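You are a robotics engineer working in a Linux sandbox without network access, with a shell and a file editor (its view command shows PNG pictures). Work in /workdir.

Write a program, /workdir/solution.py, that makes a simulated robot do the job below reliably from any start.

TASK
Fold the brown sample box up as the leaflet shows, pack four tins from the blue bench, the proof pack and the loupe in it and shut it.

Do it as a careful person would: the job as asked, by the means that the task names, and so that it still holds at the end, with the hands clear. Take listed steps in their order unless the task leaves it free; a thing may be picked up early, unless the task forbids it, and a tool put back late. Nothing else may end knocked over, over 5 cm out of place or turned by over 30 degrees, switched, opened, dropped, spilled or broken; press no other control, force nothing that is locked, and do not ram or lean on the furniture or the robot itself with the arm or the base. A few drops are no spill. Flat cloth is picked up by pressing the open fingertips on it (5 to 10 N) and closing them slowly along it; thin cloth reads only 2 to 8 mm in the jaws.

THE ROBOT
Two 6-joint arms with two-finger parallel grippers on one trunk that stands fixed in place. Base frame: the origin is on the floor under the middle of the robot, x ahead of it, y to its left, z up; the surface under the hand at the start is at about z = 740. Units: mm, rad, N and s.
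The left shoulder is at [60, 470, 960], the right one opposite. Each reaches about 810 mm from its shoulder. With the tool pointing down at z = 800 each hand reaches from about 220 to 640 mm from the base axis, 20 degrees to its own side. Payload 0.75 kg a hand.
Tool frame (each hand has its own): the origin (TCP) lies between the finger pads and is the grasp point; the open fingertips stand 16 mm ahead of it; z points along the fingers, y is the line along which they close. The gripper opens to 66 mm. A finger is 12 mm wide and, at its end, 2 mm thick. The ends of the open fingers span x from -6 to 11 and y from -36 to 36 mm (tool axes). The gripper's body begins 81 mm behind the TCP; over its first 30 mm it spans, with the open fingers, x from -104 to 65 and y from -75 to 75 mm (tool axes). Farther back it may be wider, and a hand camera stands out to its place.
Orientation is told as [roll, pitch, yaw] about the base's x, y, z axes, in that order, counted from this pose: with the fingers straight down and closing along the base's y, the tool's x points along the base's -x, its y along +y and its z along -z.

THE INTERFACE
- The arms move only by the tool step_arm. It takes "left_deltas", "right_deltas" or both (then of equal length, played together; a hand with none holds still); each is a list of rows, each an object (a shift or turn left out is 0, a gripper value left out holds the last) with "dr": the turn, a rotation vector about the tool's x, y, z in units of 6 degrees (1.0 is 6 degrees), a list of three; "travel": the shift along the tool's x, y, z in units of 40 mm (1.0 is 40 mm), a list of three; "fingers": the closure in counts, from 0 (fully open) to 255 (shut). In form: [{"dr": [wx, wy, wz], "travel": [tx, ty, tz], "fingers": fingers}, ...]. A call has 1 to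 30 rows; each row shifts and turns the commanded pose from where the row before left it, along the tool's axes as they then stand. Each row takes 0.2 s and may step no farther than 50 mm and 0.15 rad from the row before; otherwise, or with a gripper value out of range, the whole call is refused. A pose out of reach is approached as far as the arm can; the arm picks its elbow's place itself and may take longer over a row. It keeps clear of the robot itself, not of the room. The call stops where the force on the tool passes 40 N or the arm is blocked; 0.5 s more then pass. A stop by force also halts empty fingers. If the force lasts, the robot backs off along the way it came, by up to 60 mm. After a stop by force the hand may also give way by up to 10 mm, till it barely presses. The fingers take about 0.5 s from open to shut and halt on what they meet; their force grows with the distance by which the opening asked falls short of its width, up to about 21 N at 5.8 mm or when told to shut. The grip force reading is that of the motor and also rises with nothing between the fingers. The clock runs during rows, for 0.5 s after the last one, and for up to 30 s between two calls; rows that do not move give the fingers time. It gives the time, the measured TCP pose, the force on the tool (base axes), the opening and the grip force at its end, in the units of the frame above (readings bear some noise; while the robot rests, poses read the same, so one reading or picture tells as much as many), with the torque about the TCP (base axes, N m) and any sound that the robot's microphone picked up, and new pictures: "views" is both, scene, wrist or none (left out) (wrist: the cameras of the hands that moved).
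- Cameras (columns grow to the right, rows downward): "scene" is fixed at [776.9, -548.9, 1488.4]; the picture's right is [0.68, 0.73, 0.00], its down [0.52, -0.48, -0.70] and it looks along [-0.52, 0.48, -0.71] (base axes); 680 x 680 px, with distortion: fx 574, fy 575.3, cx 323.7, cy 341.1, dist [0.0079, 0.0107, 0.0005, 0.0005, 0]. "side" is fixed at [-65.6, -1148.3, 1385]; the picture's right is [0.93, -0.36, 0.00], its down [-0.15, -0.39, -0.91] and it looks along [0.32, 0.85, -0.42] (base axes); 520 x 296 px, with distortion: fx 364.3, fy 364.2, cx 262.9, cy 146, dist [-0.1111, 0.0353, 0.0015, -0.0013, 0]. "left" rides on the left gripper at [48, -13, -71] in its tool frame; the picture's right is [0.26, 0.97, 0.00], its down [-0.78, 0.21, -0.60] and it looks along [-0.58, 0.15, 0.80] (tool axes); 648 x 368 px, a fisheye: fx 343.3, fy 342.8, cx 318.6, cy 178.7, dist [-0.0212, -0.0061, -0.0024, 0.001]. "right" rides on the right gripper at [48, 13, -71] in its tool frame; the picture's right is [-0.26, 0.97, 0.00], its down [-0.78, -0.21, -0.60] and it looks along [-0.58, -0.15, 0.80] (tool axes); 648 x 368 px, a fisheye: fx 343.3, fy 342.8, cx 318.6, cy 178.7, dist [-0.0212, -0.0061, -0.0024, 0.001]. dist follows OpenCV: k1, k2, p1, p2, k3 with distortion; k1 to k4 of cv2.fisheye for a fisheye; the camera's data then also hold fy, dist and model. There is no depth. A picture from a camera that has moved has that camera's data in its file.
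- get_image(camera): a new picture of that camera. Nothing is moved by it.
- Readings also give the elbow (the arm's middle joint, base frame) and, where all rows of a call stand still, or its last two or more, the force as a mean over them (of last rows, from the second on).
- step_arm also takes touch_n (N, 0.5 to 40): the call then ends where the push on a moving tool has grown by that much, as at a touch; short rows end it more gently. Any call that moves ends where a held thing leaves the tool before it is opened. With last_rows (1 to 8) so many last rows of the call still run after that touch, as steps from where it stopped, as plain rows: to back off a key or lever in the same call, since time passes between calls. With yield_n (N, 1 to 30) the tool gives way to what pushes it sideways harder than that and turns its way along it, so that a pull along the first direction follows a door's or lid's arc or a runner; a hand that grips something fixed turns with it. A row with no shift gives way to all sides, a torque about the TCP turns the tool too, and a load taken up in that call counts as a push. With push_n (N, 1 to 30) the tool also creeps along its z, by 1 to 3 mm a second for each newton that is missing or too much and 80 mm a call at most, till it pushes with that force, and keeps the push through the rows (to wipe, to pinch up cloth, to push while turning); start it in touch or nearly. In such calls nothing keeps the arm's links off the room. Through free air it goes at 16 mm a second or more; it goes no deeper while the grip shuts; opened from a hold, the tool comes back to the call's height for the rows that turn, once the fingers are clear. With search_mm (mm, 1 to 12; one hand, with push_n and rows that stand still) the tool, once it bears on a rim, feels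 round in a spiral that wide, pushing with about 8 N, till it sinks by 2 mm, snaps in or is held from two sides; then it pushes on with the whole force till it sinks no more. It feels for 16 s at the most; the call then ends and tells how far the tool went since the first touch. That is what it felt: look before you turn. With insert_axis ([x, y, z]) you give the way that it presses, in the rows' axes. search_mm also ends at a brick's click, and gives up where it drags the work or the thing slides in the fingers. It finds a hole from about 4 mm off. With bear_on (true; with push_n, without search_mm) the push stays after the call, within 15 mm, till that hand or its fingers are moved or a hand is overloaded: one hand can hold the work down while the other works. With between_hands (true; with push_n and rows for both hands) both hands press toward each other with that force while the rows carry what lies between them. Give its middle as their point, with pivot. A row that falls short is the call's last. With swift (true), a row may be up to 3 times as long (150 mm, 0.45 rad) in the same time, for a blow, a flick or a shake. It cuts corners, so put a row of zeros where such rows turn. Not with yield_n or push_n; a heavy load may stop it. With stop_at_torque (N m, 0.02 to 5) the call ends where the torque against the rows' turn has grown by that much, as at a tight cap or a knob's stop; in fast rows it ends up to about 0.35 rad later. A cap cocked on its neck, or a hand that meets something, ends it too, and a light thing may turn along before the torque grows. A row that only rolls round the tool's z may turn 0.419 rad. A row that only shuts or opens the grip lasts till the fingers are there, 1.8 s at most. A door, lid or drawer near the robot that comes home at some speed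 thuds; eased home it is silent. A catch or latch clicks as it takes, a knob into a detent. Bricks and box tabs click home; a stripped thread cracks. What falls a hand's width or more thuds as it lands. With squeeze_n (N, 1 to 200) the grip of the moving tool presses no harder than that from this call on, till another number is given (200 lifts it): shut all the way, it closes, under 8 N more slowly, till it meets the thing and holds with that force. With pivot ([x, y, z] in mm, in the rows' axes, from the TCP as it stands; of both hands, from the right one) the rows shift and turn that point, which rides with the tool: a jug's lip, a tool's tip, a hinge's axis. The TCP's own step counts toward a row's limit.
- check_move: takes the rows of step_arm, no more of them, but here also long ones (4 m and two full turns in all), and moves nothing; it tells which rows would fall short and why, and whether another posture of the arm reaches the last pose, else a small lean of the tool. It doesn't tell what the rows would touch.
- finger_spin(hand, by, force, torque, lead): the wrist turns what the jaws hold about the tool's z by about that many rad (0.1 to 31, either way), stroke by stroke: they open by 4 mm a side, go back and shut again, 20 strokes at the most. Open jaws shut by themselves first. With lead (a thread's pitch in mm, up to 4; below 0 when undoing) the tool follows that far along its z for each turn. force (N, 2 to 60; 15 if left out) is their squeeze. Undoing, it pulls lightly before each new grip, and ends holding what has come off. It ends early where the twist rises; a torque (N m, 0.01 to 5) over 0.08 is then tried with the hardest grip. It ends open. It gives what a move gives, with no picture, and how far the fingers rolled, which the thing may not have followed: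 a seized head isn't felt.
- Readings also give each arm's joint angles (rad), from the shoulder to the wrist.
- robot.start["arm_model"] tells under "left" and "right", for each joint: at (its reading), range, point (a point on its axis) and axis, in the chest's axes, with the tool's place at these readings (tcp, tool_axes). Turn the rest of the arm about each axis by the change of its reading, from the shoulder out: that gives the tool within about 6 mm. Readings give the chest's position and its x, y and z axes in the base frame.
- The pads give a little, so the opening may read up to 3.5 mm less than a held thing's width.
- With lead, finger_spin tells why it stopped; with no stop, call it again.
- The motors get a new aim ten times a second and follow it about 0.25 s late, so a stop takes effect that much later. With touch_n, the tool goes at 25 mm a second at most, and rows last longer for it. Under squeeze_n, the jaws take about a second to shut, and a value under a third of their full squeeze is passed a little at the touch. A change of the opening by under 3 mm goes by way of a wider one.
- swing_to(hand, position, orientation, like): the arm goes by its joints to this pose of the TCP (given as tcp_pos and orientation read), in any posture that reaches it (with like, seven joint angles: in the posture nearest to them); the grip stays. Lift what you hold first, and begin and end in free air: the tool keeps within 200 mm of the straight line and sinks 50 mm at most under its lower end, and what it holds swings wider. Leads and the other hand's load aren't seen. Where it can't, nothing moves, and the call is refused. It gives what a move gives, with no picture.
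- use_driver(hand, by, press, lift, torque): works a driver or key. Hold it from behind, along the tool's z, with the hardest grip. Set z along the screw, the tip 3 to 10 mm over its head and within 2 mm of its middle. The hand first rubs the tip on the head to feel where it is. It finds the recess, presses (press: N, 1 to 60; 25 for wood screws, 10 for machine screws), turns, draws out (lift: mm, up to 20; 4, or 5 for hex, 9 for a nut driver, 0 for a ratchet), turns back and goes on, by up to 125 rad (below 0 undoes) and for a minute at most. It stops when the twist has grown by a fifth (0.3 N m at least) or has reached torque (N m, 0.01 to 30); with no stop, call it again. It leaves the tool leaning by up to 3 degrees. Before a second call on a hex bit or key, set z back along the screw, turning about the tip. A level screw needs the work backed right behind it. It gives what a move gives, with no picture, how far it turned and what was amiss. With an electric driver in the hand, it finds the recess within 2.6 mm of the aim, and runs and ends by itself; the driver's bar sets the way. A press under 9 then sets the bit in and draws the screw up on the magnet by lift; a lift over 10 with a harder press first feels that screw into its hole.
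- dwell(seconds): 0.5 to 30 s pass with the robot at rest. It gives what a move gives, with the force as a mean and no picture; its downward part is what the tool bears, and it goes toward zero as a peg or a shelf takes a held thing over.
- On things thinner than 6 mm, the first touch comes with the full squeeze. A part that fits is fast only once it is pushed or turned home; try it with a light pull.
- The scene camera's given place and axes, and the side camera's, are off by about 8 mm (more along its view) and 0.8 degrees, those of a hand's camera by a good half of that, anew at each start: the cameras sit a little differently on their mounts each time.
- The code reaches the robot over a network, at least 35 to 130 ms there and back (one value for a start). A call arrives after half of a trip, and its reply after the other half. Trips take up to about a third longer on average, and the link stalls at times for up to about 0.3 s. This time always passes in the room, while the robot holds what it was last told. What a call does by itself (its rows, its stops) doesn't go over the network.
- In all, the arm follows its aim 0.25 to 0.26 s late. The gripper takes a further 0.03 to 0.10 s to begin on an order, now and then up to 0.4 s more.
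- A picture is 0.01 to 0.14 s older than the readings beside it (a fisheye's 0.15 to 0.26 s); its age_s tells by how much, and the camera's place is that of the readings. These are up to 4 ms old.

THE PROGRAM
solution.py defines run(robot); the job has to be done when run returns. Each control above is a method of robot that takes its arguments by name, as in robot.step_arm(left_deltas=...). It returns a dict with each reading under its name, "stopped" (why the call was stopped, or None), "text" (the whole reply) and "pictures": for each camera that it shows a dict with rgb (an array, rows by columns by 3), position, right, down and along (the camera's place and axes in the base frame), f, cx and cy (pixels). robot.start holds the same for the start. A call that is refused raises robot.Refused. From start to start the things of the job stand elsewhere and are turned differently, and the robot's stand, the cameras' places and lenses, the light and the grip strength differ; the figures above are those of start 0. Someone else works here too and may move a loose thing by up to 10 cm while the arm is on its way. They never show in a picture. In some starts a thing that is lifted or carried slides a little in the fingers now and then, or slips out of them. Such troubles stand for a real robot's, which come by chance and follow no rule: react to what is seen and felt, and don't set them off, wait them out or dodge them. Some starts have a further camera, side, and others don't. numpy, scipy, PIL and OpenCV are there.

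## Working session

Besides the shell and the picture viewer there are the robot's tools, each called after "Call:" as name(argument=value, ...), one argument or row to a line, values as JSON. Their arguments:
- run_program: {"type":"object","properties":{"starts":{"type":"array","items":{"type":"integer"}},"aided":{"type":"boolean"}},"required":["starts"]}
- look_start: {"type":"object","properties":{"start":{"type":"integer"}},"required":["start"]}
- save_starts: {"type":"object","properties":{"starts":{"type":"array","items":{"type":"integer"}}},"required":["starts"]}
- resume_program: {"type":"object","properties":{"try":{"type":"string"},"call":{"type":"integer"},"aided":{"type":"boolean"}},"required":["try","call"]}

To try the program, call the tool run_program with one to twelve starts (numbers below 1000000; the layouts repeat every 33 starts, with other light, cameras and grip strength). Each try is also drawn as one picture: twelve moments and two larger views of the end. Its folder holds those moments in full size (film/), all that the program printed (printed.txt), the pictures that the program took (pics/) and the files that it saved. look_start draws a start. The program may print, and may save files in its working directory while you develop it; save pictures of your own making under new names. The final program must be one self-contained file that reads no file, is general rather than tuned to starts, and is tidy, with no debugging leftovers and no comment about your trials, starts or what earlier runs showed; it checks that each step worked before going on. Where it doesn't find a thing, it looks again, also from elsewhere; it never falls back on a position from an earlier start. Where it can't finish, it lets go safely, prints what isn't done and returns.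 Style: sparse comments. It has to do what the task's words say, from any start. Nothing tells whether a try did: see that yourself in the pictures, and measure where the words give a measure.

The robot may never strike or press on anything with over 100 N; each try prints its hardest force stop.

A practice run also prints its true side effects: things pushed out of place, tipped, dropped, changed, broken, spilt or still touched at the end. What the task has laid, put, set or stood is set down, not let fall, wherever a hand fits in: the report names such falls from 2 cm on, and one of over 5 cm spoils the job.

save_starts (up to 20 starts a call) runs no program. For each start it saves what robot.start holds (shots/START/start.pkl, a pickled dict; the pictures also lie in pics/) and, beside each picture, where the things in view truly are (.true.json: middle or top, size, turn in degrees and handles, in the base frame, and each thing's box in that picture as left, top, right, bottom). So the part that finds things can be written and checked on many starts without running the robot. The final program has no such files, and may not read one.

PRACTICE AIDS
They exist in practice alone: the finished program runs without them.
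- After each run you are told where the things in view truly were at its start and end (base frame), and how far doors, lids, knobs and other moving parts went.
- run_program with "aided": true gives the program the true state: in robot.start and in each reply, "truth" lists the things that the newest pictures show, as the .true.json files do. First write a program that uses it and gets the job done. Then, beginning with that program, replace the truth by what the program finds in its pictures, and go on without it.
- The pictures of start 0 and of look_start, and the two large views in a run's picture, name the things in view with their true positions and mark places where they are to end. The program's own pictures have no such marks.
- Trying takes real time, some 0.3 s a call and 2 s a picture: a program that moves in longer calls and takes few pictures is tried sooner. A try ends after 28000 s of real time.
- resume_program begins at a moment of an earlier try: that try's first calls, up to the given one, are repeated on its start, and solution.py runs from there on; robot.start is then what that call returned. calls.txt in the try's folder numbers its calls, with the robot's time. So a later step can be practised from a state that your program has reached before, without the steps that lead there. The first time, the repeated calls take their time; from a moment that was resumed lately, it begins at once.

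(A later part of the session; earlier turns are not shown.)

Call:
run_program(
  starts=[90,71,60,78],
  aided=true,
)

```text
start 90: the program ran to its end; ended at 651 s after 319 calls; force stops 0; side effects: ink box is still touched; picture: runs/051_start90/film.png
truly, at the start (base frame, mm): brown sample box middle [358.0, -62.0, 741.0], turned -2.0 degrees; tin middle [462.0, -279.0, 749.0], turned -76.0 degrees; brown sample box inside top [358.0, -60.0, 743.0], turned -2.0 degrees; tin middle [549.0, -331.0, 749.0], turned 8.0 degrees; tin middle [270.0, 390.0, 749.0], turned 169.0 degrees; tin middle [610.0, 250.0, 749.0], turned -110.0 degrees; proof pack middle [386.0, -320.0, 749.0], turned 150.0 degrees; loupe middle [537.0, 337.0, 749.0], turned 175.0 degrees; brown sample box lid middle [363.0, 141.0, 741.0], turned to 0.0 degrees (shut 90.0, open 0.0); brown sample box left lid wing middle [254.0, 147.0, 741.0], turned to 0.0 degrees (shut 90.0, open 0.0); brown sample box inner wall middle [353.0, -217.0, 741.0], turned to 0.0 degrees (shut 90.0, open 0.0); brown sample box wall top middle [354.0, -192.0, 741.0], turned to -0.0 degrees (shut 90.0, open 0.0); brown sample box back wall middle [360.0, 42.0, 741.0], turned to -0.0 degrees (shut 90.0, open 0.0); brown sample box front wall middle [355.0, -166.0, 741.0], turned to -0.0 degrees (shut 90.0, open 0.0); brown sample box left back ear middle [242.0, 45.0, 741.0], turned to 0.0 degrees (shut 90.0, open 0.0); brown sample box lid flap middle [366.0, 236.0, 741.0], turned to 0.0 degrees (shut 90.0, open 0.0)
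truly, at the end (base frame, mm): brown sample box middle [366.0, -3.0, 741.0], turned 2.0 degrees; tin middle [462.0, -279.0, 749.0], turned -76.0 degrees; brown sample box inside top [366.0, -1.0, 743.0], turned 2.0 degrees; tin middle [549.0, -331.0, 749.0], turned 8.0 degrees; tin middle [270.0, 390.0, 749.0], turned 169.0 degrees; tin middle [610.0, 250.0, 749.0], turned -110.0 degrees; proof pack middle [386.0, -320.0, 749.0], turned 150.0 degrees; loupe middle [537.0, 337.0, 749.0], turned 175.0 degrees; brown sample box back wall middle [364.0, 101.0, 742.0], turned to 0.4 degrees (shut 90.0, open 0.0); brown sample box right back ear middle [441.0, 79.0, 769.0], turned to 87.5 degrees (shut 90.0, open 0.0); brown sample box left back ear middle [289.0, 75.0, 768.0], turned to 86.0 degrees (shut 90.0, open 0.0); brown sample box right side middle [468.0, 0.0, 764.0], turned to 77.1 degrees (shut 90.0, open 0.0); brown sample box left side middle [266.0, -6.0, 764.0], turned to 79.3 degrees (shut 90.0, open 0.0); brown sample box lid middle [361.0, 200.0, 742.0], turned to -0.4 degrees (shut 90.0, open 0.0); brown sample box right lid wing middle [470.0, 206.0, 742.0], turned to 1.1 degrees (shut 90.0, open 0.0); brown sample box left lid wing middle [252.0, 200.0, 742.0], turned to 1.0 degrees (shut 90.0, open 0.0)
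truly, parts that move: brown sample box lid turns from 90 (shut) to 0 (open) degrees: 0 at the start, -0.4 to 0 on the way, -0.4 at the end; brown sample box left lid wing turns from 90 (shut) to 0 (open) degrees: 0 at the start, 0 to 1.4 on the way, 1 at the end; brown sample box inner wall turns from 90 (shut) to 0 (open) degrees: 0 at the start, 0 to 17.4 on the way, 5.5 at the end; brown sample box wall top turns from 90 (shut) to 0 (open) degrees: -0 at the start, -0 to 157.4 on the way, 93.3 at the end; brown sample box back wall turns from 90 (shut) to 0 (open) degrees: -0 at the start, -0.6 to 14.7 on the way, 0.4 at the end; brown sample box front wall turns from 90 (shut) to 0 (open) degrees: -0 at the start, -0.1 to 85.5 on the way, 14.8 at the end; brown sample box left back ear turns from 90 (shut) to 0 (open) degrees: 0 at the start, -27.3 to 154.7 on the way, 86 at the end; brown sample box lid flap turns from 90 (shut) to 0 (open) degrees: 0 at the start, 0 to 0 on the way, 0 at the end
Could not roll the inner wall over: its tabs are not in their slots
Could not roll the inner wall over: its tabs are not in their slots
Could not roll the inner wall over: its tabs are not in their slots
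FAILED 9 roll the inner wall over

start 71: the program ran to its end; ended at 685 s after 318 calls; force stops 0; side effects: none; picture: runs/051_start71/film.png
truly, at the start (base frame, mm): brown sample box middle [344.0, 69.0, 741.0], turned -27.0 degrees; tin middle [412.0, -143.0, 749.0], turned 97.0 degrees; brown sample box inside top [344.0, 70.0, 743.0], turned -27.0 degrees; tin middle [535.0, 429.0, 749.0], turned 126.0 degrees; tin middle [482.0, -208.0, 749.0], turned -85.0 degrees; tin middle [290.0, 405.0, 749.0], turned 49.0 degrees; proof pack middle [305.0, -250.0, 749.0], turned -128.0 degrees; loupe middle [433.0, 431.0, 749.0], turned -152.0 degrees; brown sample box right front ear middle [401.0, -81.0, 741.0], turned to 0.0 degrees (shut 90.0, open 0.0); brown sample box front wall middle [296.0, -24.0, 741.0], turned to 0.0 degrees (shut 90.0, open 0.0); brown sample box wall top middle [284.0, -47.0, 741.0], turned to 0.0 degrees (shut 90.0, open 0.0); brown sample box inner wall middle [272.0, -70.0, 741.0], turned to 0.0 degrees (shut 90.0, open 0.0); brown sample box lid flap middle [480.0, 334.0, 741.0], turned to 0.0 degrees (shut 90.0, open 0.0); brown sample box lid middle [437.0, 250.0, 741.0], turned to -0.0 degrees (shut 90.0, open 0.0); brown sample box left lid wing middle [341.0, 302.0, 741.0], turned to 0.0 degrees (shut 90.0, open 0.0); brown sample box right side middle [450.0, 14.0, 741.0], turned to 0.0 degrees (shut 90.0, open 0.0)
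truly, at the end (base frame, mm): brown sample box middle [367.0, 4.0, 741.0], turned 1.0 degrees; tin middle [419.0, -241.0, 749.0], turned 98.0 degrees; brown sample box inside top [367.0, 6.0, 743.0], turned 1.0 degrees; tin middle [535.0, 429.0, 749.0], turned 126.0 degrees; tin middle [482.0, -208.0, 749.0], turned -85.0 degrees; tin middle [290.0, 405.0, 749.0], turned 49.0 degrees; proof pack middle [305.0, -250.0, 749.0], turned -128.0 degrees; loupe middle [433.0, 431.0, 749.0], turned -152.0 degrees; brown sample box front wall middle [369.0, -100.0, 746.0], turned to 11.6 degrees (shut 90.0, open 0.0); brown sample box wall top middle [369.0, -123.0, 754.0], turned to 51.7 degrees (shut 90.0, open 0.0); brown sample box inner wall middle [370.0, -134.0, 777.0], turned to 1.3 degrees (shut 90.0, open 0.0); brown sample box right front ear middle [449.0, -90.0, 769.0], turned to 53.7 degrees (shut 90.0, open 0.0); brown sample box left front ear middle [293.0, -93.0, 766.0], turned to 52.8 degrees (shut 90.0, open 0.0); brown sample box right side middle [470.0, 6.0, 763.0], turned to 74.1 degrees (shut 90.0, open 0.0); brown sample box left side middle [268.0, 2.0, 764.0], turned to 83.9 degrees (shut 90.0, open 0.0); brown sample box lid flap middle [362.0, 302.0, 743.0], turned to -0.0 degrees (shut 90.0, open 0.0)
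truly, parts that move: brown sample box right front ear turns from 90 (shut) to 0 (open) degrees: 0 at the start, -14.4 to 107.6 on the way, 53.7 at the end; brown sample box front wall turns from 90 (shut) to 0 (open) degrees: 0 at the start, -0.2 to 84.8 on the way, 11.6 at the end; brown sample box wall top turns from 90 (shut) to 0 (open) degrees: 0 at the start, 0 to 93.7 on the way, 51.7 at the end; brown sample box inner wall turns from 90 (shut) to 0 (open) degrees: 0 at the start, -0.4 to 12 on the way, 1.3 at the end; brown sample box lid flap turns from 90 (shut) to 0 (open) degrees: 0 at the start, 0 to 0 on the way, -0 at the end; brown sample box lid turns from 90 (shut) to 0 (open) degrees: -0 at the start, -2.1 to -0 on the way, -2 at the end; brown sample box left lid wing turns from 90 (shut) to 0 (open) degrees: 0 at the start, 0 to 1.4 on the way, 1 at the end; brown sample box right side turns from 90 (shut) to 0 (open) degrees: 0 at the start, 0 to 141.4 on the way, 74.1 at the end
Could not raise the back wall: the wall is not in the jaws
Could not raise the back wall: the wall is not in the jaws
Could not raise the back wall: the wall is not in the jaws
FAILED 10 raise the back wall

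start 60: the program ran to its end; ended at 722 s after 327 calls; force stops 3, the hardest at 40 N; side effects: ink box is still touched; ink box roll is still touched; ink box inner is still touched; picture: runs/051_start60/film.png
truly, at the start (base frame, mm): brown sample box middle [423.0, 84.0, 741.0], turned 0.0 degrees; tin middle [604.0, -103.0, 749.0], turned 104.0 degrees; brown sample box inside top [423.0, 85.0, 743.0], turned 0.0 degrees; tin middle [374.0, -194.0, 749.0], turned 58.0 degrees; tin middle [420.0, 426.0, 749.0], turned 139.0 degrees; tin middle [580.0, 398.0, 749.0], turned -49.0 degrees; proof pack middle [489.0, -158.0, 749.0], turned 63.0 degrees; loupe middle [578.0, 505.0, 749.0], turned 180.0 degrees; brown sample box left front ear middle [304.0, -22.0, 741.0], turned to -0.0 degrees (shut 90.0, open 0.0); brown sample box front wall middle [423.0, -21.0, 741.0], turned to -0.0 degrees (shut 90.0, open 0.0); brown sample box wall top middle [422.0, -47.0, 741.0], turned to -0.0 degrees (shut 90.0, open 0.0); brown sample box lid middle [425.0, 287.0, 741.0], turned to 0.0 degrees (shut 90.0, open 0.0); brown sample box inner wall middle [422.0, -72.0, 741.0], turned to 0.0 degrees (shut 90.0, open 0.0); brown sample box left lid wing middle [315.0, 290.0, 741.0], turned to 0.0 degrees (shut 90.0, open 0.0); brown sample box lid flap middle [425.0, 381.0, 741.0], turned to 0.0 degrees (shut 90.0, open 0.0); brown sample box left side middle [304.0, 84.0, 741.0], turned to 0.0 degrees (shut 90.0, open 0.0)
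truly, at the end (base frame, mm): brown sample box middle [378.0, 54.0, 741.0], turned 9.0 degrees; tin middle [428.0, -220.0, 749.0], turned 58.0 degrees; brown sample box inside top [378.0, 56.0, 743.0], turned 9.0 degrees; tin middle [416.0, 443.0, 749.0], turned 139.0 degrees; tin middle [580.0, 398.0, 749.0], turned -49.0 degrees; proof pack middle [509.0, -229.0, 749.0], turned 62.0 degrees; loupe middle [578.0, 505.0, 749.0], turned 180.0 degrees; tin middle [604.0, -103.0, 749.0], turned 104.0 degrees; brown sample box inner wall middle [398.0, -71.0, 771.0], turned to 3.7 degrees (shut 90.0, open 0.0); brown sample box wall top middle [398.0, -71.0, 745.0], turned to 86.6 degrees (shut 90.0, open 0.0); brown sample box front wall middle [394.0, -49.0, 742.0], turned to 0.5 degrees (shut 90.0, open 0.0); brown sample box back wall middle [362.0, 157.0, 742.0], turned to 1.2 degrees (shut 90.0, open 0.0); brown sample box right front ear middle [474.0, -26.0, 770.0], turned to 54.9 degrees (shut 90.0, open 0.0); brown sample box right back ear middle [445.0, 145.0, 771.0], turned to 87.8 degrees (shut 90.0, open 0.0); brown sample box left back ear middle [288.0, 121.0, 770.0], turned to 87.2 degrees (shut 90.0, open 0.0); brown sample box left front ear middle [313.0, -51.0, 770.0], turned to 55.5 degrees (shut 90.0, open 0.0)
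truly, parts that move: brown sample box left front ear turns from 90 (shut) to 0 (open) degrees: -0 at the start, -31.4 to 111 on the way, 55.5 at the end; brown sample box front wall turns from 90 (shut) to 0 (open) degrees: -0 at the start, -0.1 to 85.8 on the way, 0.5 at the end; brown sample box wall top turns from 90 (shut) to 0 (open) degrees: -0 at the start, -0 to 91.9 on the way, 86.6 at the end; brown sample box lid turns from 90 (shut) to 0 (open) degrees: 0 at the start, -1.2 to 0.1 on the way, -0.9 at the end; brown sample box inner wall turns from 90 (shut) to 0 (open) degrees: 0 at the start, 0 to 10.4 on the way, 3.7 at the end; brown sample box left lid wing turns from 90 (shut) to 0 (open) degrees: 0 at the start, 0 to 1.4 on the way, 1 at the end; brown sample box lid flap turns from 90 (shut) to 0 (open) degrees: 0 at the start, 0 to 0 on the way, 0 at the end; brown sample box left side turns from 90 (shut) to 0 (open) degrees: 0 at the start, 0 to 147.4 on the way, 73.1 at the end
Could not find the blank and the things: the flat blank is not in sight
Could not roll the inner wall over: stopped in row 1 (left hand): the force on the tool passed its limit at 40 N (the readings are from after the stop); the commanded pose is now the measured one
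Could not roll the inner wall over: stopped in row 2 (left hand): the force on the tool passed its limit at 40 N (the readings are from after the stop); the commanded pose is now the measured one
Could not roll the inner wall over: stopped in row 1 (left hand): the force on the tool passed its limit at 40 N (the readings are from after the stop); the commanded pose is now the measured one
FAILED 9 roll the inner wall over

start 78: the program ran to its end; ended at 739 s after 374 calls; force stops 0; side effects: ink box is still touched; picture: runs/051_start78/film.png
truly, at the start (base frame, mm): brown sample box middle [403.0, 59.0, 741.0], turned -4.0 degrees; tin middle [356.0, 454.0, 749.0], turned 130.0 degrees; brown sample box inside top [403.0, 60.0, 743.0], turned -4.0 degrees; tin middle [455.0, 487.0, 749.0], turned -124.0 degrees; tin middle [346.0, -216.0, 749.0], turned -84.0 degrees; tin middle [536.0, -143.0, 749.0], turned -111.0 degrees; proof pack middle [456.0, -172.0, 749.0], turned 94.0 degrees; loupe middle [518.0, 411.0, 749.0], turned -50.0 degrees; brown sample box lid middle [417.0, 261.0, 741.0], turned to 0.0 degrees (shut 90.0, open 0.0); brown sample box left lid wing middle [308.0, 272.0, 741.0], turned to 0.0 degrees (shut 90.0, open 0.0); brown sample box front wall middle [396.0, -45.0, 741.0], turned to -0.0 degrees (shut 90.0, open 0.0); brown sample box wall top middle [395.0, -71.0, 741.0], turned to -0.0 degrees (shut 90.0, open 0.0); brown sample box left front ear middle [277.0, -40.0, 741.0], turned to -0.0 degrees (shut 90.0, open 0.0); brown sample box inner wall middle [393.0, -97.0, 741.0], turned to 0.0 degrees (shut 90.0, open 0.0); brown sample box back wall middle [410.0, 163.0, 741.0], turned to -0.0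 degrees (shut 90.0, open 0.0); brown sample box lid flap middle [423.0, 356.0, 741.0], turned to 0.0 degrees (shut 90.0, open 0.0)
truly, at the end (base frame, mm): brown sample box middle [369.0, 34.0, 741.0], turned 3.0 degrees; tin middle [302.0, -225.0, 749.0], turned -84.0 degrees; brown sample box inside top [369.0, 36.0, 743.0], turned 3.0 degrees; tin middle [556.0, -175.0, 749.0], turned -111.0 degrees; tin middle [356.0, 454.0, 749.0], turned 130.0 degrees; proof pack middle [460.0, -239.0, 749.0], turned 94.0 degrees; loupe middle [518.0, 411.0, 749.0], turned -50.0 degrees; tin middle [455.0, 487.0, 749.0], turned -124.0 degrees; brown sample box back wall middle [364.0, 139.0, 741.0], turned to 0.2 degrees (shut 90.0, open 0.0); brown sample box right back ear middle [445.0, 117.0, 771.0], turned to 88.4 degrees (shut 90.0, open 0.0); brown sample box left back ear middle [285.0, 111.0, 771.0], turned to 84.8 degrees (shut 90.0, open 0.0); brown sample box right side middle [473.0, 39.0, 763.0], turned to 70.3 degrees (shut 90.0, open 0.0); brown sample box left side middle [265.0, 29.0, 763.0], turned to 71.3 degrees (shut 90.0, open 0.0); brown sample box lid middle [359.0, 237.0, 742.0], turned to -0.1 degrees (shut 90.0, open 0.0); brown sample box right lid wing middle [468.0, 246.0, 742.0], turned to 1.0 degrees (shut 90.0, open 0.0); brown sample box left lid wing middle [250.0, 235.0, 742.0], turned to 1.0 degrees (shut 90.0, open 0.0)
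truly, parts that move: brown sample box lid turns from 90 (shut) to 0 (open) degrees: 0 at the start, -0.2 to 0.2 on the way, -0.1 at the end; brown sample box left lid wing turns from 90 (shut) to 0 (open) degrees: 0 at the start, 0 to 1.4 on the way, 1 at the end; brown sample box front wall turns from 90 (shut) to 0 (open) degrees: -0 at the start, -0.2 to 86.1 on the way, 14.1 at the end; brown sample box wall top turns from 90 (shut) to 0 (open) degrees: -0 at the start, -0 to 90.1 on the way, 46.1 at the end; brown sample box left front ear turns from 90 (shut) to 0 (open) degrees: -0 at the start, -27 to 109.6 on the way, 54.1 at the end; brown sample box inner wall turns from 90 (shut) to 0 (open) degrees: 0 at the start, 0 to 10.7 on the way, 1.2 at the end; brown sample box back wall turns from 90 (shut) to 0 (open) degrees: -0 at the start, -1 to 13.9 on the way, 0.2 at the end; brown sample box lid flap turns from 90 (shut) to 0 (open) degrees: 0 at the start, 0 to 0 on the way, 0 at the end
Could not roll the inner wall over: its tabs are not in their slots
Could not roll the inner wall over: its tabs are not in their slots
Could not roll the inner wall over: its tabs are not in their slots
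FAILED 9 roll the inner wall over
```

```bash
cd /workdir && wc -l src/*.py && cat src/job.py | sed -n 1,420p
```

```text
  209 src/arms.py
  128 src/bench.py
   76 src/dev.py
  840 src/job.py
  111 src/kin.py
  385 src/sight.py
   80 src/things.py
 1829 total


# Camera stations: x, distance to the hand's own side, height, then heading, tilt and lean in degrees.
LOOKOUT = (360, 290, 235, -105, 10, 0)
PEEK = (290, 30, 190, 0, -15, 0)
OVER_BLANK = [(330, 200, 290, 0, -20, 0), (330, 60, 190, -10, -5, 10), (290, 70, 100, 10, 0, 0),
              (380, 40, 140, -20, -10, 25), (380, 110, 110, -45, -10, 0), (400, 100, 150, -90, -10, 0),
              (440, 140, 110, -130, 0, 0), (400, 220, 120, -90, 15, 0), (400, 260, 130, -60, -15, -15)]
OVER_THINGS = [(420, 330, 260, 0, -12, 0), (300, 380, 280, 0, -25, 0)]
ELSEWHERE = [(330, 200, 290, 0, -20, 0), (430, 220, 270, -10, -5, 0), (400, 470, 260, -25, -10, 0),
             (330, 380, 250, -90, -25, 0)]
WHOLE_BENCH = (190, 780, -580, 620)

WORK_X, WORK_Y = 368.0, (-10.0, 4.0)
WALL_TOP = np.array([0, -EAR, 48.2])
SLOTS = np.array([(u, v) for u in (-56, 0, 56) for v in (-25, 29)])
SIDES = {-1: 'near', 1: 'far'}
OTHER = {'left': 'right', 'right': 'left'}
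TRIES = 5


def station(hand, spot):
    x, y, z, heading, tilt, lean = spot
    s = -SIGN[hand]
    return np.array([x, s * y, BENCH + z]), pointing(rot(Z * np.radians(s * heading)) @ X, tilt, Y * s, lean)


def raised(degrees, flat=Y, up=Z):
    return flat * np.cos(np.radians(degrees)) + up * np.sin(np.radians(degrees))


def backed(pose, distance):
    return pose[0] - pose[1][:, 2] * distance, pose[1]


def lifted(pose, distance):
    return pose[0] + Z * distance, pose[1]


def on_ear(hand, s, tilt, degrees, place, height=0.0, lean=0.0):
    """The jaws across the ear next to that hand, on a side that is so many degrees up."""
    point = [s * SIDE, -98 * SIGN[hand], CARD / 2 + height] + 22.3 * raised(degrees - 3.6, s * X)
    return Box(place).pose(point, pointing(Y * SIGN[hand], tilt, s * X, lean - degrees), TIP + X * 6 * np.sign(tilt))


def on_lid(back, lid, along, u=0.0):
    return np.array([u, END, CARD / 2]) + WALL * raised(back) + along * raised(back + lid)


class Worker:
    """What is known of the bench, and the moves that all steps share. Points are given in the box's frame."""

    def __init__(self, robot):
        self.rig = Rig(robot)
        self.arms = self.rig.arms
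        self.cameras, self.box, self.bench, self.fixtures, self.work = {}, None, None, None, None
        self.things, self.packed, self.holds, self.turns = [], [], {}, list(HANDS)

    def at(self, point, R, tip=TIP):
        return self.box.pose(point, R, tip)

    def guide(self, hand, R, tip=TIP):
        def go(*points, push=None, **options):
            if push is not None:
                self.arms[hand].want = self.box.frame[1] @ (np.zeros(3) + push)
            self.rig.move(hand, *[self.at(point, R, tip) for point in points], **options)
        return go

    def jaw_pose(self, u, v, z, lean, opening, side=1):
        return self.at([u, v, z], pointing(X, 0, Y, lean), TIP + Y * side * opening / 2)

    def jaws(self, hand, keys, u=0.0, side=1, step=5.0, hold=0):
        """Lead the fingertip on one side through keys of (v, z, lean, opening)."""
        path, openings = [self.arms[hand].goal], [self.arms[hand].asked]
        for key in keys:
            leg = line(path[-1], self.jaw_pose(u, *key, side), step, 0.08)
            path += leg
            openings += list(np.linspace(openings[-1], key[3], len(leg) + 1)[1:])
        self.rig.follow({hand: path[1:]}, openings[1:], hold)

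    def clamp(self, hand, thinnest, thickest, what):
        self.rig.move(hand, opening=0, hold=3)
        if self.arms[hand].opening > thickest:
            self.rig.move(hand, hold=2)
        require(thinnest <= self.arms[hand].opening <= thickest, f'{what} is not in the jaws')

    def pin(self, hand, point, force=17, opening=OPEN, tilt=48, lean=0):
        if self.holds.get(hand) == (*point, opening):
            return
        self.let_go(hand)
        point, R, tip = np.array(point), pointing(Y * SIGN[hand], tilt, X, lean), TIP + X * 5.5
        self.rig.fly({hand: self.at([*point[:2], 80], R, tip)}, opening=opening)
        go = self.guide(hand, R, tip)
        go(point + Z * 8, step=12)
        self.rig.settle(hand)
        go(point, step=4)
        self.rig.press(**{hand: -Z * force})
        self.holds[hand] = (*point, opening)

    def grab(self, hand, point, R, thickness=CARD):
        """Clamp a standing wall from above."""
        if self.holds.get(hand) == (*point, 0):
            return
        self.let_go(hand)
        self.rig.fly({hand: self.at([*point[:2], 80], R)}, opening=38)
        self.rig.move(hand, self.at(point, R), step=12)
        self.rig.settle(hand)
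        self.clamp(hand, thickness / 3, thickness + 4, 'the wall')
        self.holds[hand] = (*point, 0)

    def grab_front(self):
        self.grab('right', (0, -EAR, 15), pointing(X), 3 * CARD)

    def grab_side(self, hand, tilt=12):
        self.grab(hand, (-SIDE - 2, -35 * SIGN[hand], 27), pointing(Y * SIGN[hand], tilt))

    def tip_box(self, hand, hinge, axis, degrees):
        """Turn the box that this hand holds about an axis on the bench."""
        (p, R), centre = self.arms[hand].goal, self.box.point(hinge)
        turns = [rot(self.box.frame[1] @ axis * angle) for angle in np.radians(np.linspace(0, degrees, 6)[1:])]
        self.rig.move(hand, *[(centre + turn @ (p - centre), turn @ R) for turn in turns], step=10, hold=2)

    def stand_by(self, hand):
        self.let_go(hand)
        self.rig.fly({hand: station(hand, LOOKOUT)})

    def let_go(self, *hands):
        for hand in set(hands) & set(self.holds):
            self.rig.press(**{hand: 0})
            if self.holds.pop(hand)[-1] == 0:
                self.rig.move(hand, opening=38, hold=2)
            pose = self.arms[hand].goal
            self.rig.move(hand, lifted(pose, BENCH + 100 - pose[0][2]))

    def retreat(self):
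        """Draw both hands out of whatever they are in, the way the fingers point."""
        self.holds = {}
        for hand, arm in self.arms.items():
            arm.rest()
        for hand, arm in self.arms.items():
            self.rig.move(hand, opening=min(OPEN, arm.opening + 14), hold=2)
            if arm.goal[0][2] < BENCH + 200:
                home = unit((shoulder(hand) - arm.goal[0]) * [1, 1, 0])
                p, R = backed(arm.goal, 60)
                up = max(0, BENCH + 200 - p[2])
                self.rig.move(hand, (p + home * 5, R), (p + home * (5 + up / 5) + Z * up, R), step=15)
            self.rig.fly({hand: station(hand, LOOKOUT)}, opening=OPEN)
            self.rig.anchor(hand)

    def view(self, name):
        return View(self.cameras[name], self.rig.reply['pictures'][name], self.arms.get(name))

    def look(self, hands, spot, scene=True):
        self.let_go(*hands)
        self.rig.fly({hand: station(hand, spot) for hand in hands}, opening=OPEN, hold=2,
                     views='both' if scene else 'wrist')
        return [self.view(name) for name in [*hands] + ['scene'] * scene]

    def locate(self, hands=HANDS, creases=None, spot=LOOKOUT):
        """Find the box anew, with the angles of the creases named as (likely, lowest, highest)."""
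        box, views, before = self.box, self.look(hands, spot), self.box.place.value.copy()
        fits = []
        for anywhere in (False, True):
            box.lay(before)
            for name, angles in (creases or {}).items():
                box.expect(name, angles[0], 6)
            if anywhere:
                search(box, views, before[2] + np.radians(np.arange(-45, 46, 3)))
                search(box, views, box.place.value[2] + np.radians(np.arange(-6, 7, 3)))
            match(box, views, (20, 12))
            for name, angles in (creases or {}).items():
                seek(box, views, name, *angles)
            match(box, views, (12, 6, 3))
            fits.append((misfit(box, views) + 0.02 * anywhere, box.place, copy.deepcopy(box.folds)))
            if fits[0][0] < 0.08:
                break
        error, box.place, box.folds = min(fits, key=lambda fit: fit[0])
        if error > 0.3:
            box.lay(before)
            require(spot != ELSEWHERE[0], 'the box is not in sight')
            return self.locate(HANDS, creases, ELSEWHERE[0])
        return views

    def survey(self):
        """Find the flat blank, learn from it how cameras and arms are off, and map the bench."""
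        self.cameras = {hand: Camera(arm.joints) for hand, arm in self.arms.items()} | {'scene': Camera()}
        views = self.look(HANDS, OVER_THINGS[1])
        first = views[-1]
        for hand in HANDS:
            for spot in OVER_BLANK + OVER_THINGS[:1]:
                views += self.look([hand], spot, scene=False)
        views += self.look(HANDS, LOOKOUT)
        require(not has_moved(first, views[-1]), 'the blank was moved meanwhile')
        self.box = calibrate(views)
        for arm in self.arms.values():
            arm.rest()
        require(misfit(self.box, views) < 0.15, 'the flat blank is not in sight')
        self.bench = Bench(overlay(views, MAP)[1])
        self.things = self.loose(views)
        if self.missing(self.things):
            self.scan()
        self.bench.find_fixtures(self.box, self.things)
        self.fixtures = Room(self.bench, None, [])
        middle = self.box.point([0, 70, 0])[1] - 70
        self.work = np.array([WORK_X, np.clip(middle, *WORK_Y), 0.0])

    def missing(self, things=()):
        have = [thing.kind for thing in [*things, *self.packed]]
        return [kind for kind, count in WANTED.items() for _ in range(count - have.count(kind))]

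    def inside(self, points):
        centre, turn = self.box.frame
        return (np.abs((points[..., :2] - centre[:2]) @ turn[:2, :2]) < [SIDE - 8, END - 8]).all(-1)

    def loose(self, views):
        things = []
        for thing in find_things(views, WHOLE_BENCH):
            if self.bench.inland[cells(thing.xy)] > 0 and thing.kind in self.missing(things) and not self.inside(thing.xy):
                things.append(thing)
        return things

    def scan(self):
        views = []
        for spots in (OVER_THINGS + ELSEWHERE[:1], ELSEWHERE[1:]):
            for spot in spots:
                views += self.look(HANDS, spot, scene=spot == spots[1])
            self.things = self.loose(views)
            if not self.missing(self.things):
                break


class Carrier(Worker):
    def room(self, without):
        return Room(self.bench, self.box, [thing for thing in self.things + self.packed if thing is not without])

    def hand_for(self, thing):
        return 'left' if thing.xy[1] > 0 else 'right'

    def grips(self, thing, room):
        """Tool axes that could take the thing up, the best first."""
        hand, options = self.hand_for(thing), []
        radial = np.arctan2(*(thing.xy - shoulder(hand)[:2])[::-1])
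        headings = radial + np.radians(np.arange(-100, 101, 10))
        for heading in (thing.yaw, thing.yaw + np.pi) if thing.kind == 'proof pack' else headings:
            for tilt in (0, 12, 24, 34, -12, -24):
                R = pointing(rot(Z * heading) @ X, tilt)
                if all(reachable(hand, holding(thing.xy, lift, R)) for lift in (0, 60)):
                    gap = room.around(np.r_[thing.xy, BENCH] + bulk(R, OPEN))
                    options.append((min(gap, 16) - 0.12 * abs(tilt) - abs(wrap(heading - radial / 2)), R))
        require(options, f'the {thing.kind} is out of reach')
        return [R for _, R in sorted(options, key=lambda option: -option[0])]

    def aloft(self, hand, pose):
        p, R = backed(pose, 170)
        home = unit((shoulder(hand) - p) * [1, 1, 0])
        return next(((p + home * d, R) for d in range(0, 90, 15) if reachable(hand, (p + home * d, R))), (p, R))

    def pick(self, thing, R):
        hand = self.hand_for(thing)
        self.rig.fly({hand: self.aloft(hand, holding(thing.xy, 0, R))}, opening=OPEN)
        self.rig.move(hand, backed(holding(thing.xy, 0, R), 65), hold=2, views='wrist')
        (x, y), view = thing.xy, self.view(hand)
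        found = [other for other in find_things([view], (x - 70, x + 70, y - 70, y + 70))
                 if other.kind == thing.kind and np.linalg.norm(other.xy - thing.xy) < 12]
        if found:
            R = rot(Z * wrap(2 * (found[0].yaw - thing.yaw)) / 2) @ R
            thing.xy, thing.yaw = found[0].xy, found[0].yaw
        else:
            edges = overlay([view], grid(x - 18, x + 18, y - 18, y + 18, 1.5, BENCH + THING_HEIGHT))[1]
            require(np.abs(edges).mean() > 0.15, f'the {thing.kind} is gone from its place')
        pose = holding(thing.xy, 0, R)
        self.rig.move(hand, backed(pose, 26))
        self.rig.settle(hand)
        self.rig.move(hand, pose, step=9)
        require(self.arms[hand].pose[0][2] < pose[0][2] + 7, f'a finger came down on the {thing.kind}')
        self.clamp(hand, WIDTH[thing.kind] - 5, WIDTH[thing.kind] + 2, f'the {thing.kind}')
        return R

    def bring(self, thing, R, route, end):
        """Carry the thing along a route and set it down at a pose, or back where it was if that fails."""
        hand = self.hand_for(thing)
        arm, width = self.arms[hand], WIDTH[thing.kind]

        def set_down(pose):
            self.rig.move(hand, lifted(pose, 12), step=12, carrying=True)
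            self.rig.settle(hand)
            self.rig.move(hand, pose, step=5, hold=1, carrying=True)
            require(arm.opening > width - 8, f'the {thing.kind} slipped out')
            require(arm.pose[0][2] < pose[0][2] + 9, f'the {thing.kind} came down on something')
            self.rig.move(hand, opening=width + 7, hold=3)
            self.rig.move(hand, lifted(pose, 24), lifted(pose, 55), step=12)
            self.rig.move(hand, self.aloft(hand, pose))

        poses = [holding(xy, lift, R) for xy, lift in [(thing.xy, route[0][1])] + route[1:]]
        try:
            self.rig.move(hand, poses[0], step=12, carrying=True)
            self.rig.move(hand, *poses[1:], lifted(end, poses[-1][0][2] - end[0][2]), carrying=True)
            set_down(end)
        except Trouble:
            self.rig.wait(0.5)
            if arm.asked == 0 and arm.opening > width - 8:
                arm.rest()
                nearest = np.argmin([np.linalg.norm((pose[0] - arm.goal[0])[:2]) for pose in poses])
                self.rig.move(hand, lifted(arm.goal, poses[nearest][0][2] - arm.goal[0][2]), *poses[nearest::-1])
                set_down(holding(thing.xy, 0, R))
            raise

    def clear(self, zone):
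        """Put the things that lie in a zone of the map aside."""
        away = distance_to(zone)
        for thing in sorted(self.things, key=lambda thing: -away[cells(thing.xy)]):
            if not (zone & thing.covers(MAP)).any():
                continue
            hand, room, radius = self.hand_for(thing), self.room(thing), RADIUS[thing.kind]
            free = (away > radius + 6) & (self.bench.inland > radius + 8)
            for gap, R in itertools.product((24, 8), self.grips(thing, room)[:12:3]):
                ends = room.fits(bulk(R, OPEN), 8, (free & (room.gaps[0] > radius + gap))[cells(NODES)])
                route = room.route(hand, thing, R, ends)
                if route:
                    break
            require(route, f'there is no room to put the {thing.kind} aside')
            R = self.pick(thing, R)
            self.bring(thing, R, route, holding(route[-1][0], -0.8, R))
            thing.xy = route[-1][0]

    def berth(self, thing, R, room, over):
        """The pose at which the thing and the opened fingers have the most room in the box."""
        hand, options = self.hand_for(thing), []
        spots = grid(-60, 61, -37, 42, 4, 0).reshape(-1, 3)
        liking = (-0.2 * np.linalg.norm(spots[:, None, :2] - SLOTS, axis=-1).min(1)
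                  - 3 * (spots[:, 1] * SIGN[hand] > 0) + (np.abs(spots[:, 0]) < 20))
        spots = self.box.point(spots)
        square = self.box.place.value[2] - np.arctan2(R[1, 1], R[0, 1])
        for turn in wrap(square + np.radians(np.arange(0, 360, 90 if thing.kind == 'proof pack' else 15))):
            turned = rot(Z * turn) @ R
            gaps = room.around(spots[:, None] + Z * CARD + bulk(turned, WIDTH[thing.kind] + 7, thing))
            scores = np.minimum(gaps, 8) - 6 * (gaps < 1) + liking - 0.6 * abs(turn)
            options += [(scores[i], holding(spots[i, :2], CARD - 0.8, turned)) for i in np.argsort(-scores)[:12]]
        for _, pose in sorted(options, key=lambda option: -option[0]):
            way = line(holding(over, OVER_WALL, R), lifted(pose, OVER_WALL))
            if all(reachable(hand, each) for each in way):
                return pose
        raise Trouble(f'there is no room in the box for the {thing.kind}')

    def count_packed(self, hand):
        views = self.locate([hand], {'back': (self.box['back'], 0, 100)}, PEEK)
        x, y = self.box.place.value[:2]
        self.packed = []
        for thing in find_things(views, (x - 130, x + 130, y - 120, y + 120), floor=CARD):
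            if self.inside(thing.xy) and thing.kind in self.missing():
                self.packed.append(thing)

    def pack(self, count):
        if len(self.packed) >= count:
            return
        wanted = [thing for thing in self.things if thing.kind in self.missing()]
        require(wanted, 'not found: ' + ', '.join(self.missing()))
        thing = min(wanted, key=lambda thing: (thing.kind != 'proof pack', self.hand_for(thing) == 'left',
                                               np.linalg.norm(thing.xy - self.work[:2])))
        hand, room = self.hand_for(thing), self.room(thing)
        self.stand_by(OTHER[hand])
        ends = np.linalg.norm(NODES - self.box.point([0, -20 * SIGN[hand], 0]), axis=-1) < 22
        for R in self.grips(thing, room):
            route = reachable(hand, holding(NODES[ends].mean(0)[:2], OVER_WALL, R)) and room.route(
                hand, thing, R, ends, OVER_WALL * self.inside(NODES))
            if route:
                break
        require(route, f'there is no way to the box for the {thing.kind}')
        planned = self.berth(thing, R, room, route[-1][0])
        self.bring(thing, self.pick(thing, R), route, planned)
        self.things.remove(thing)
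        self.count_packed(hand)
        require(len(self.packed) >= count, f'the {thing.kind} is not seen in the box')


class Folder(Carrier):
    def within_reach(self, hand, poses, gap=8):
        return all(reachable(hand, (p, R)) and self.fixtures.around(p + hand_points(50) @ R.T) > gap for p, R in poses)

    def near_place(self):
        """The near side needs bench under it and room from the robot's stand, a far ear room from the leaflet."""
        for turn in (0, 7, 14):
            place = np.array([max(405 - 1.6 * turn, self.bench.edge + 130), self.work[1], np.radians(turn)])
            if any(self.within_reach(hand, [on_ear(hand, 1, 18, 0, place)], 14) for hand in HANDS):
                break
        return place

    def lies_at(self, place, slack=1):
        return (np.abs(self.box.place.value - place) / slack < [8, 12, 0.06]).all()

    def make_room(self):
        near, zone = self.near_place(), np.zeros(MAP.shape[:2], bool)
        for place in [*np.linspace(self.box.place.value, near, 8), *np.linspace(near, self.work, 4)[1:]]:
            zone |= card_height(Box(place)) > 0
        for place, patch in ((near, (-160, -140, -115, -15)), (self.work, (140, 160, -115, -15)),
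                             (self.work, (-22, 22, -220, -175)), (self.work, (-15, 15, 310, 335))):
            zone[cells(Box(place).point(grid(*patch, 2, 0)))] = True
        self.clear(distance_to(zone) < 12)

    def ear_hold(self, goal):
        """A hand, its poses on an ear, as much of the way to a goal as they allow, and whether it can swing up there."""
        start = self.box.place.value
        ends = map(np.array, itertools.product(*np.c_[goal, (start + goal) / 2, start, self.work]))
        holds = [(s > 0 and 0 < tilt < 20 and goal[2] * SIGN[hand] <= 0, hand, s, tilt)
                 for s in (1, -1) for tilt in (13, 18, 26, 35, -10) for hand in self.turns]
        for end in sorted(ends, key=lambda end: np.abs(end - goal) @ [1, 2, 100]):
            way = np.linspace(start, end, 7)
            for swings, hand, s, tilt in sorted(holds, key=lambda hold: not hold[0]):
                pose = partial(on_ear, hand, s, tilt, self.box[SIDES[s] + ' side'])
                borne = self.bench.inland[cells(self.box.point([s * SIDE, -98 * SIGN[hand], 0]))] > 8
                if borne and self.within_reach(hand, [pose(start, 60), *map(pose, way)]):
                    return hand, pose, way, swings and np.allclose(end, goal)
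        raise Trouble('no ear of the blank is within reach')

    def hold_down(self, hand):
        """Pin the blank as near its middle as this hand reaches."""
        R = pointing(Y * SIGN[hand], 48)
        points = [(0, -v * SIGN[hand], CARD) for v in (20, 45, 70, 105, 155)]
        self.pin(hand, next((p for p in points if reachable(hand, self.at(p, R))), points[-1]))
```

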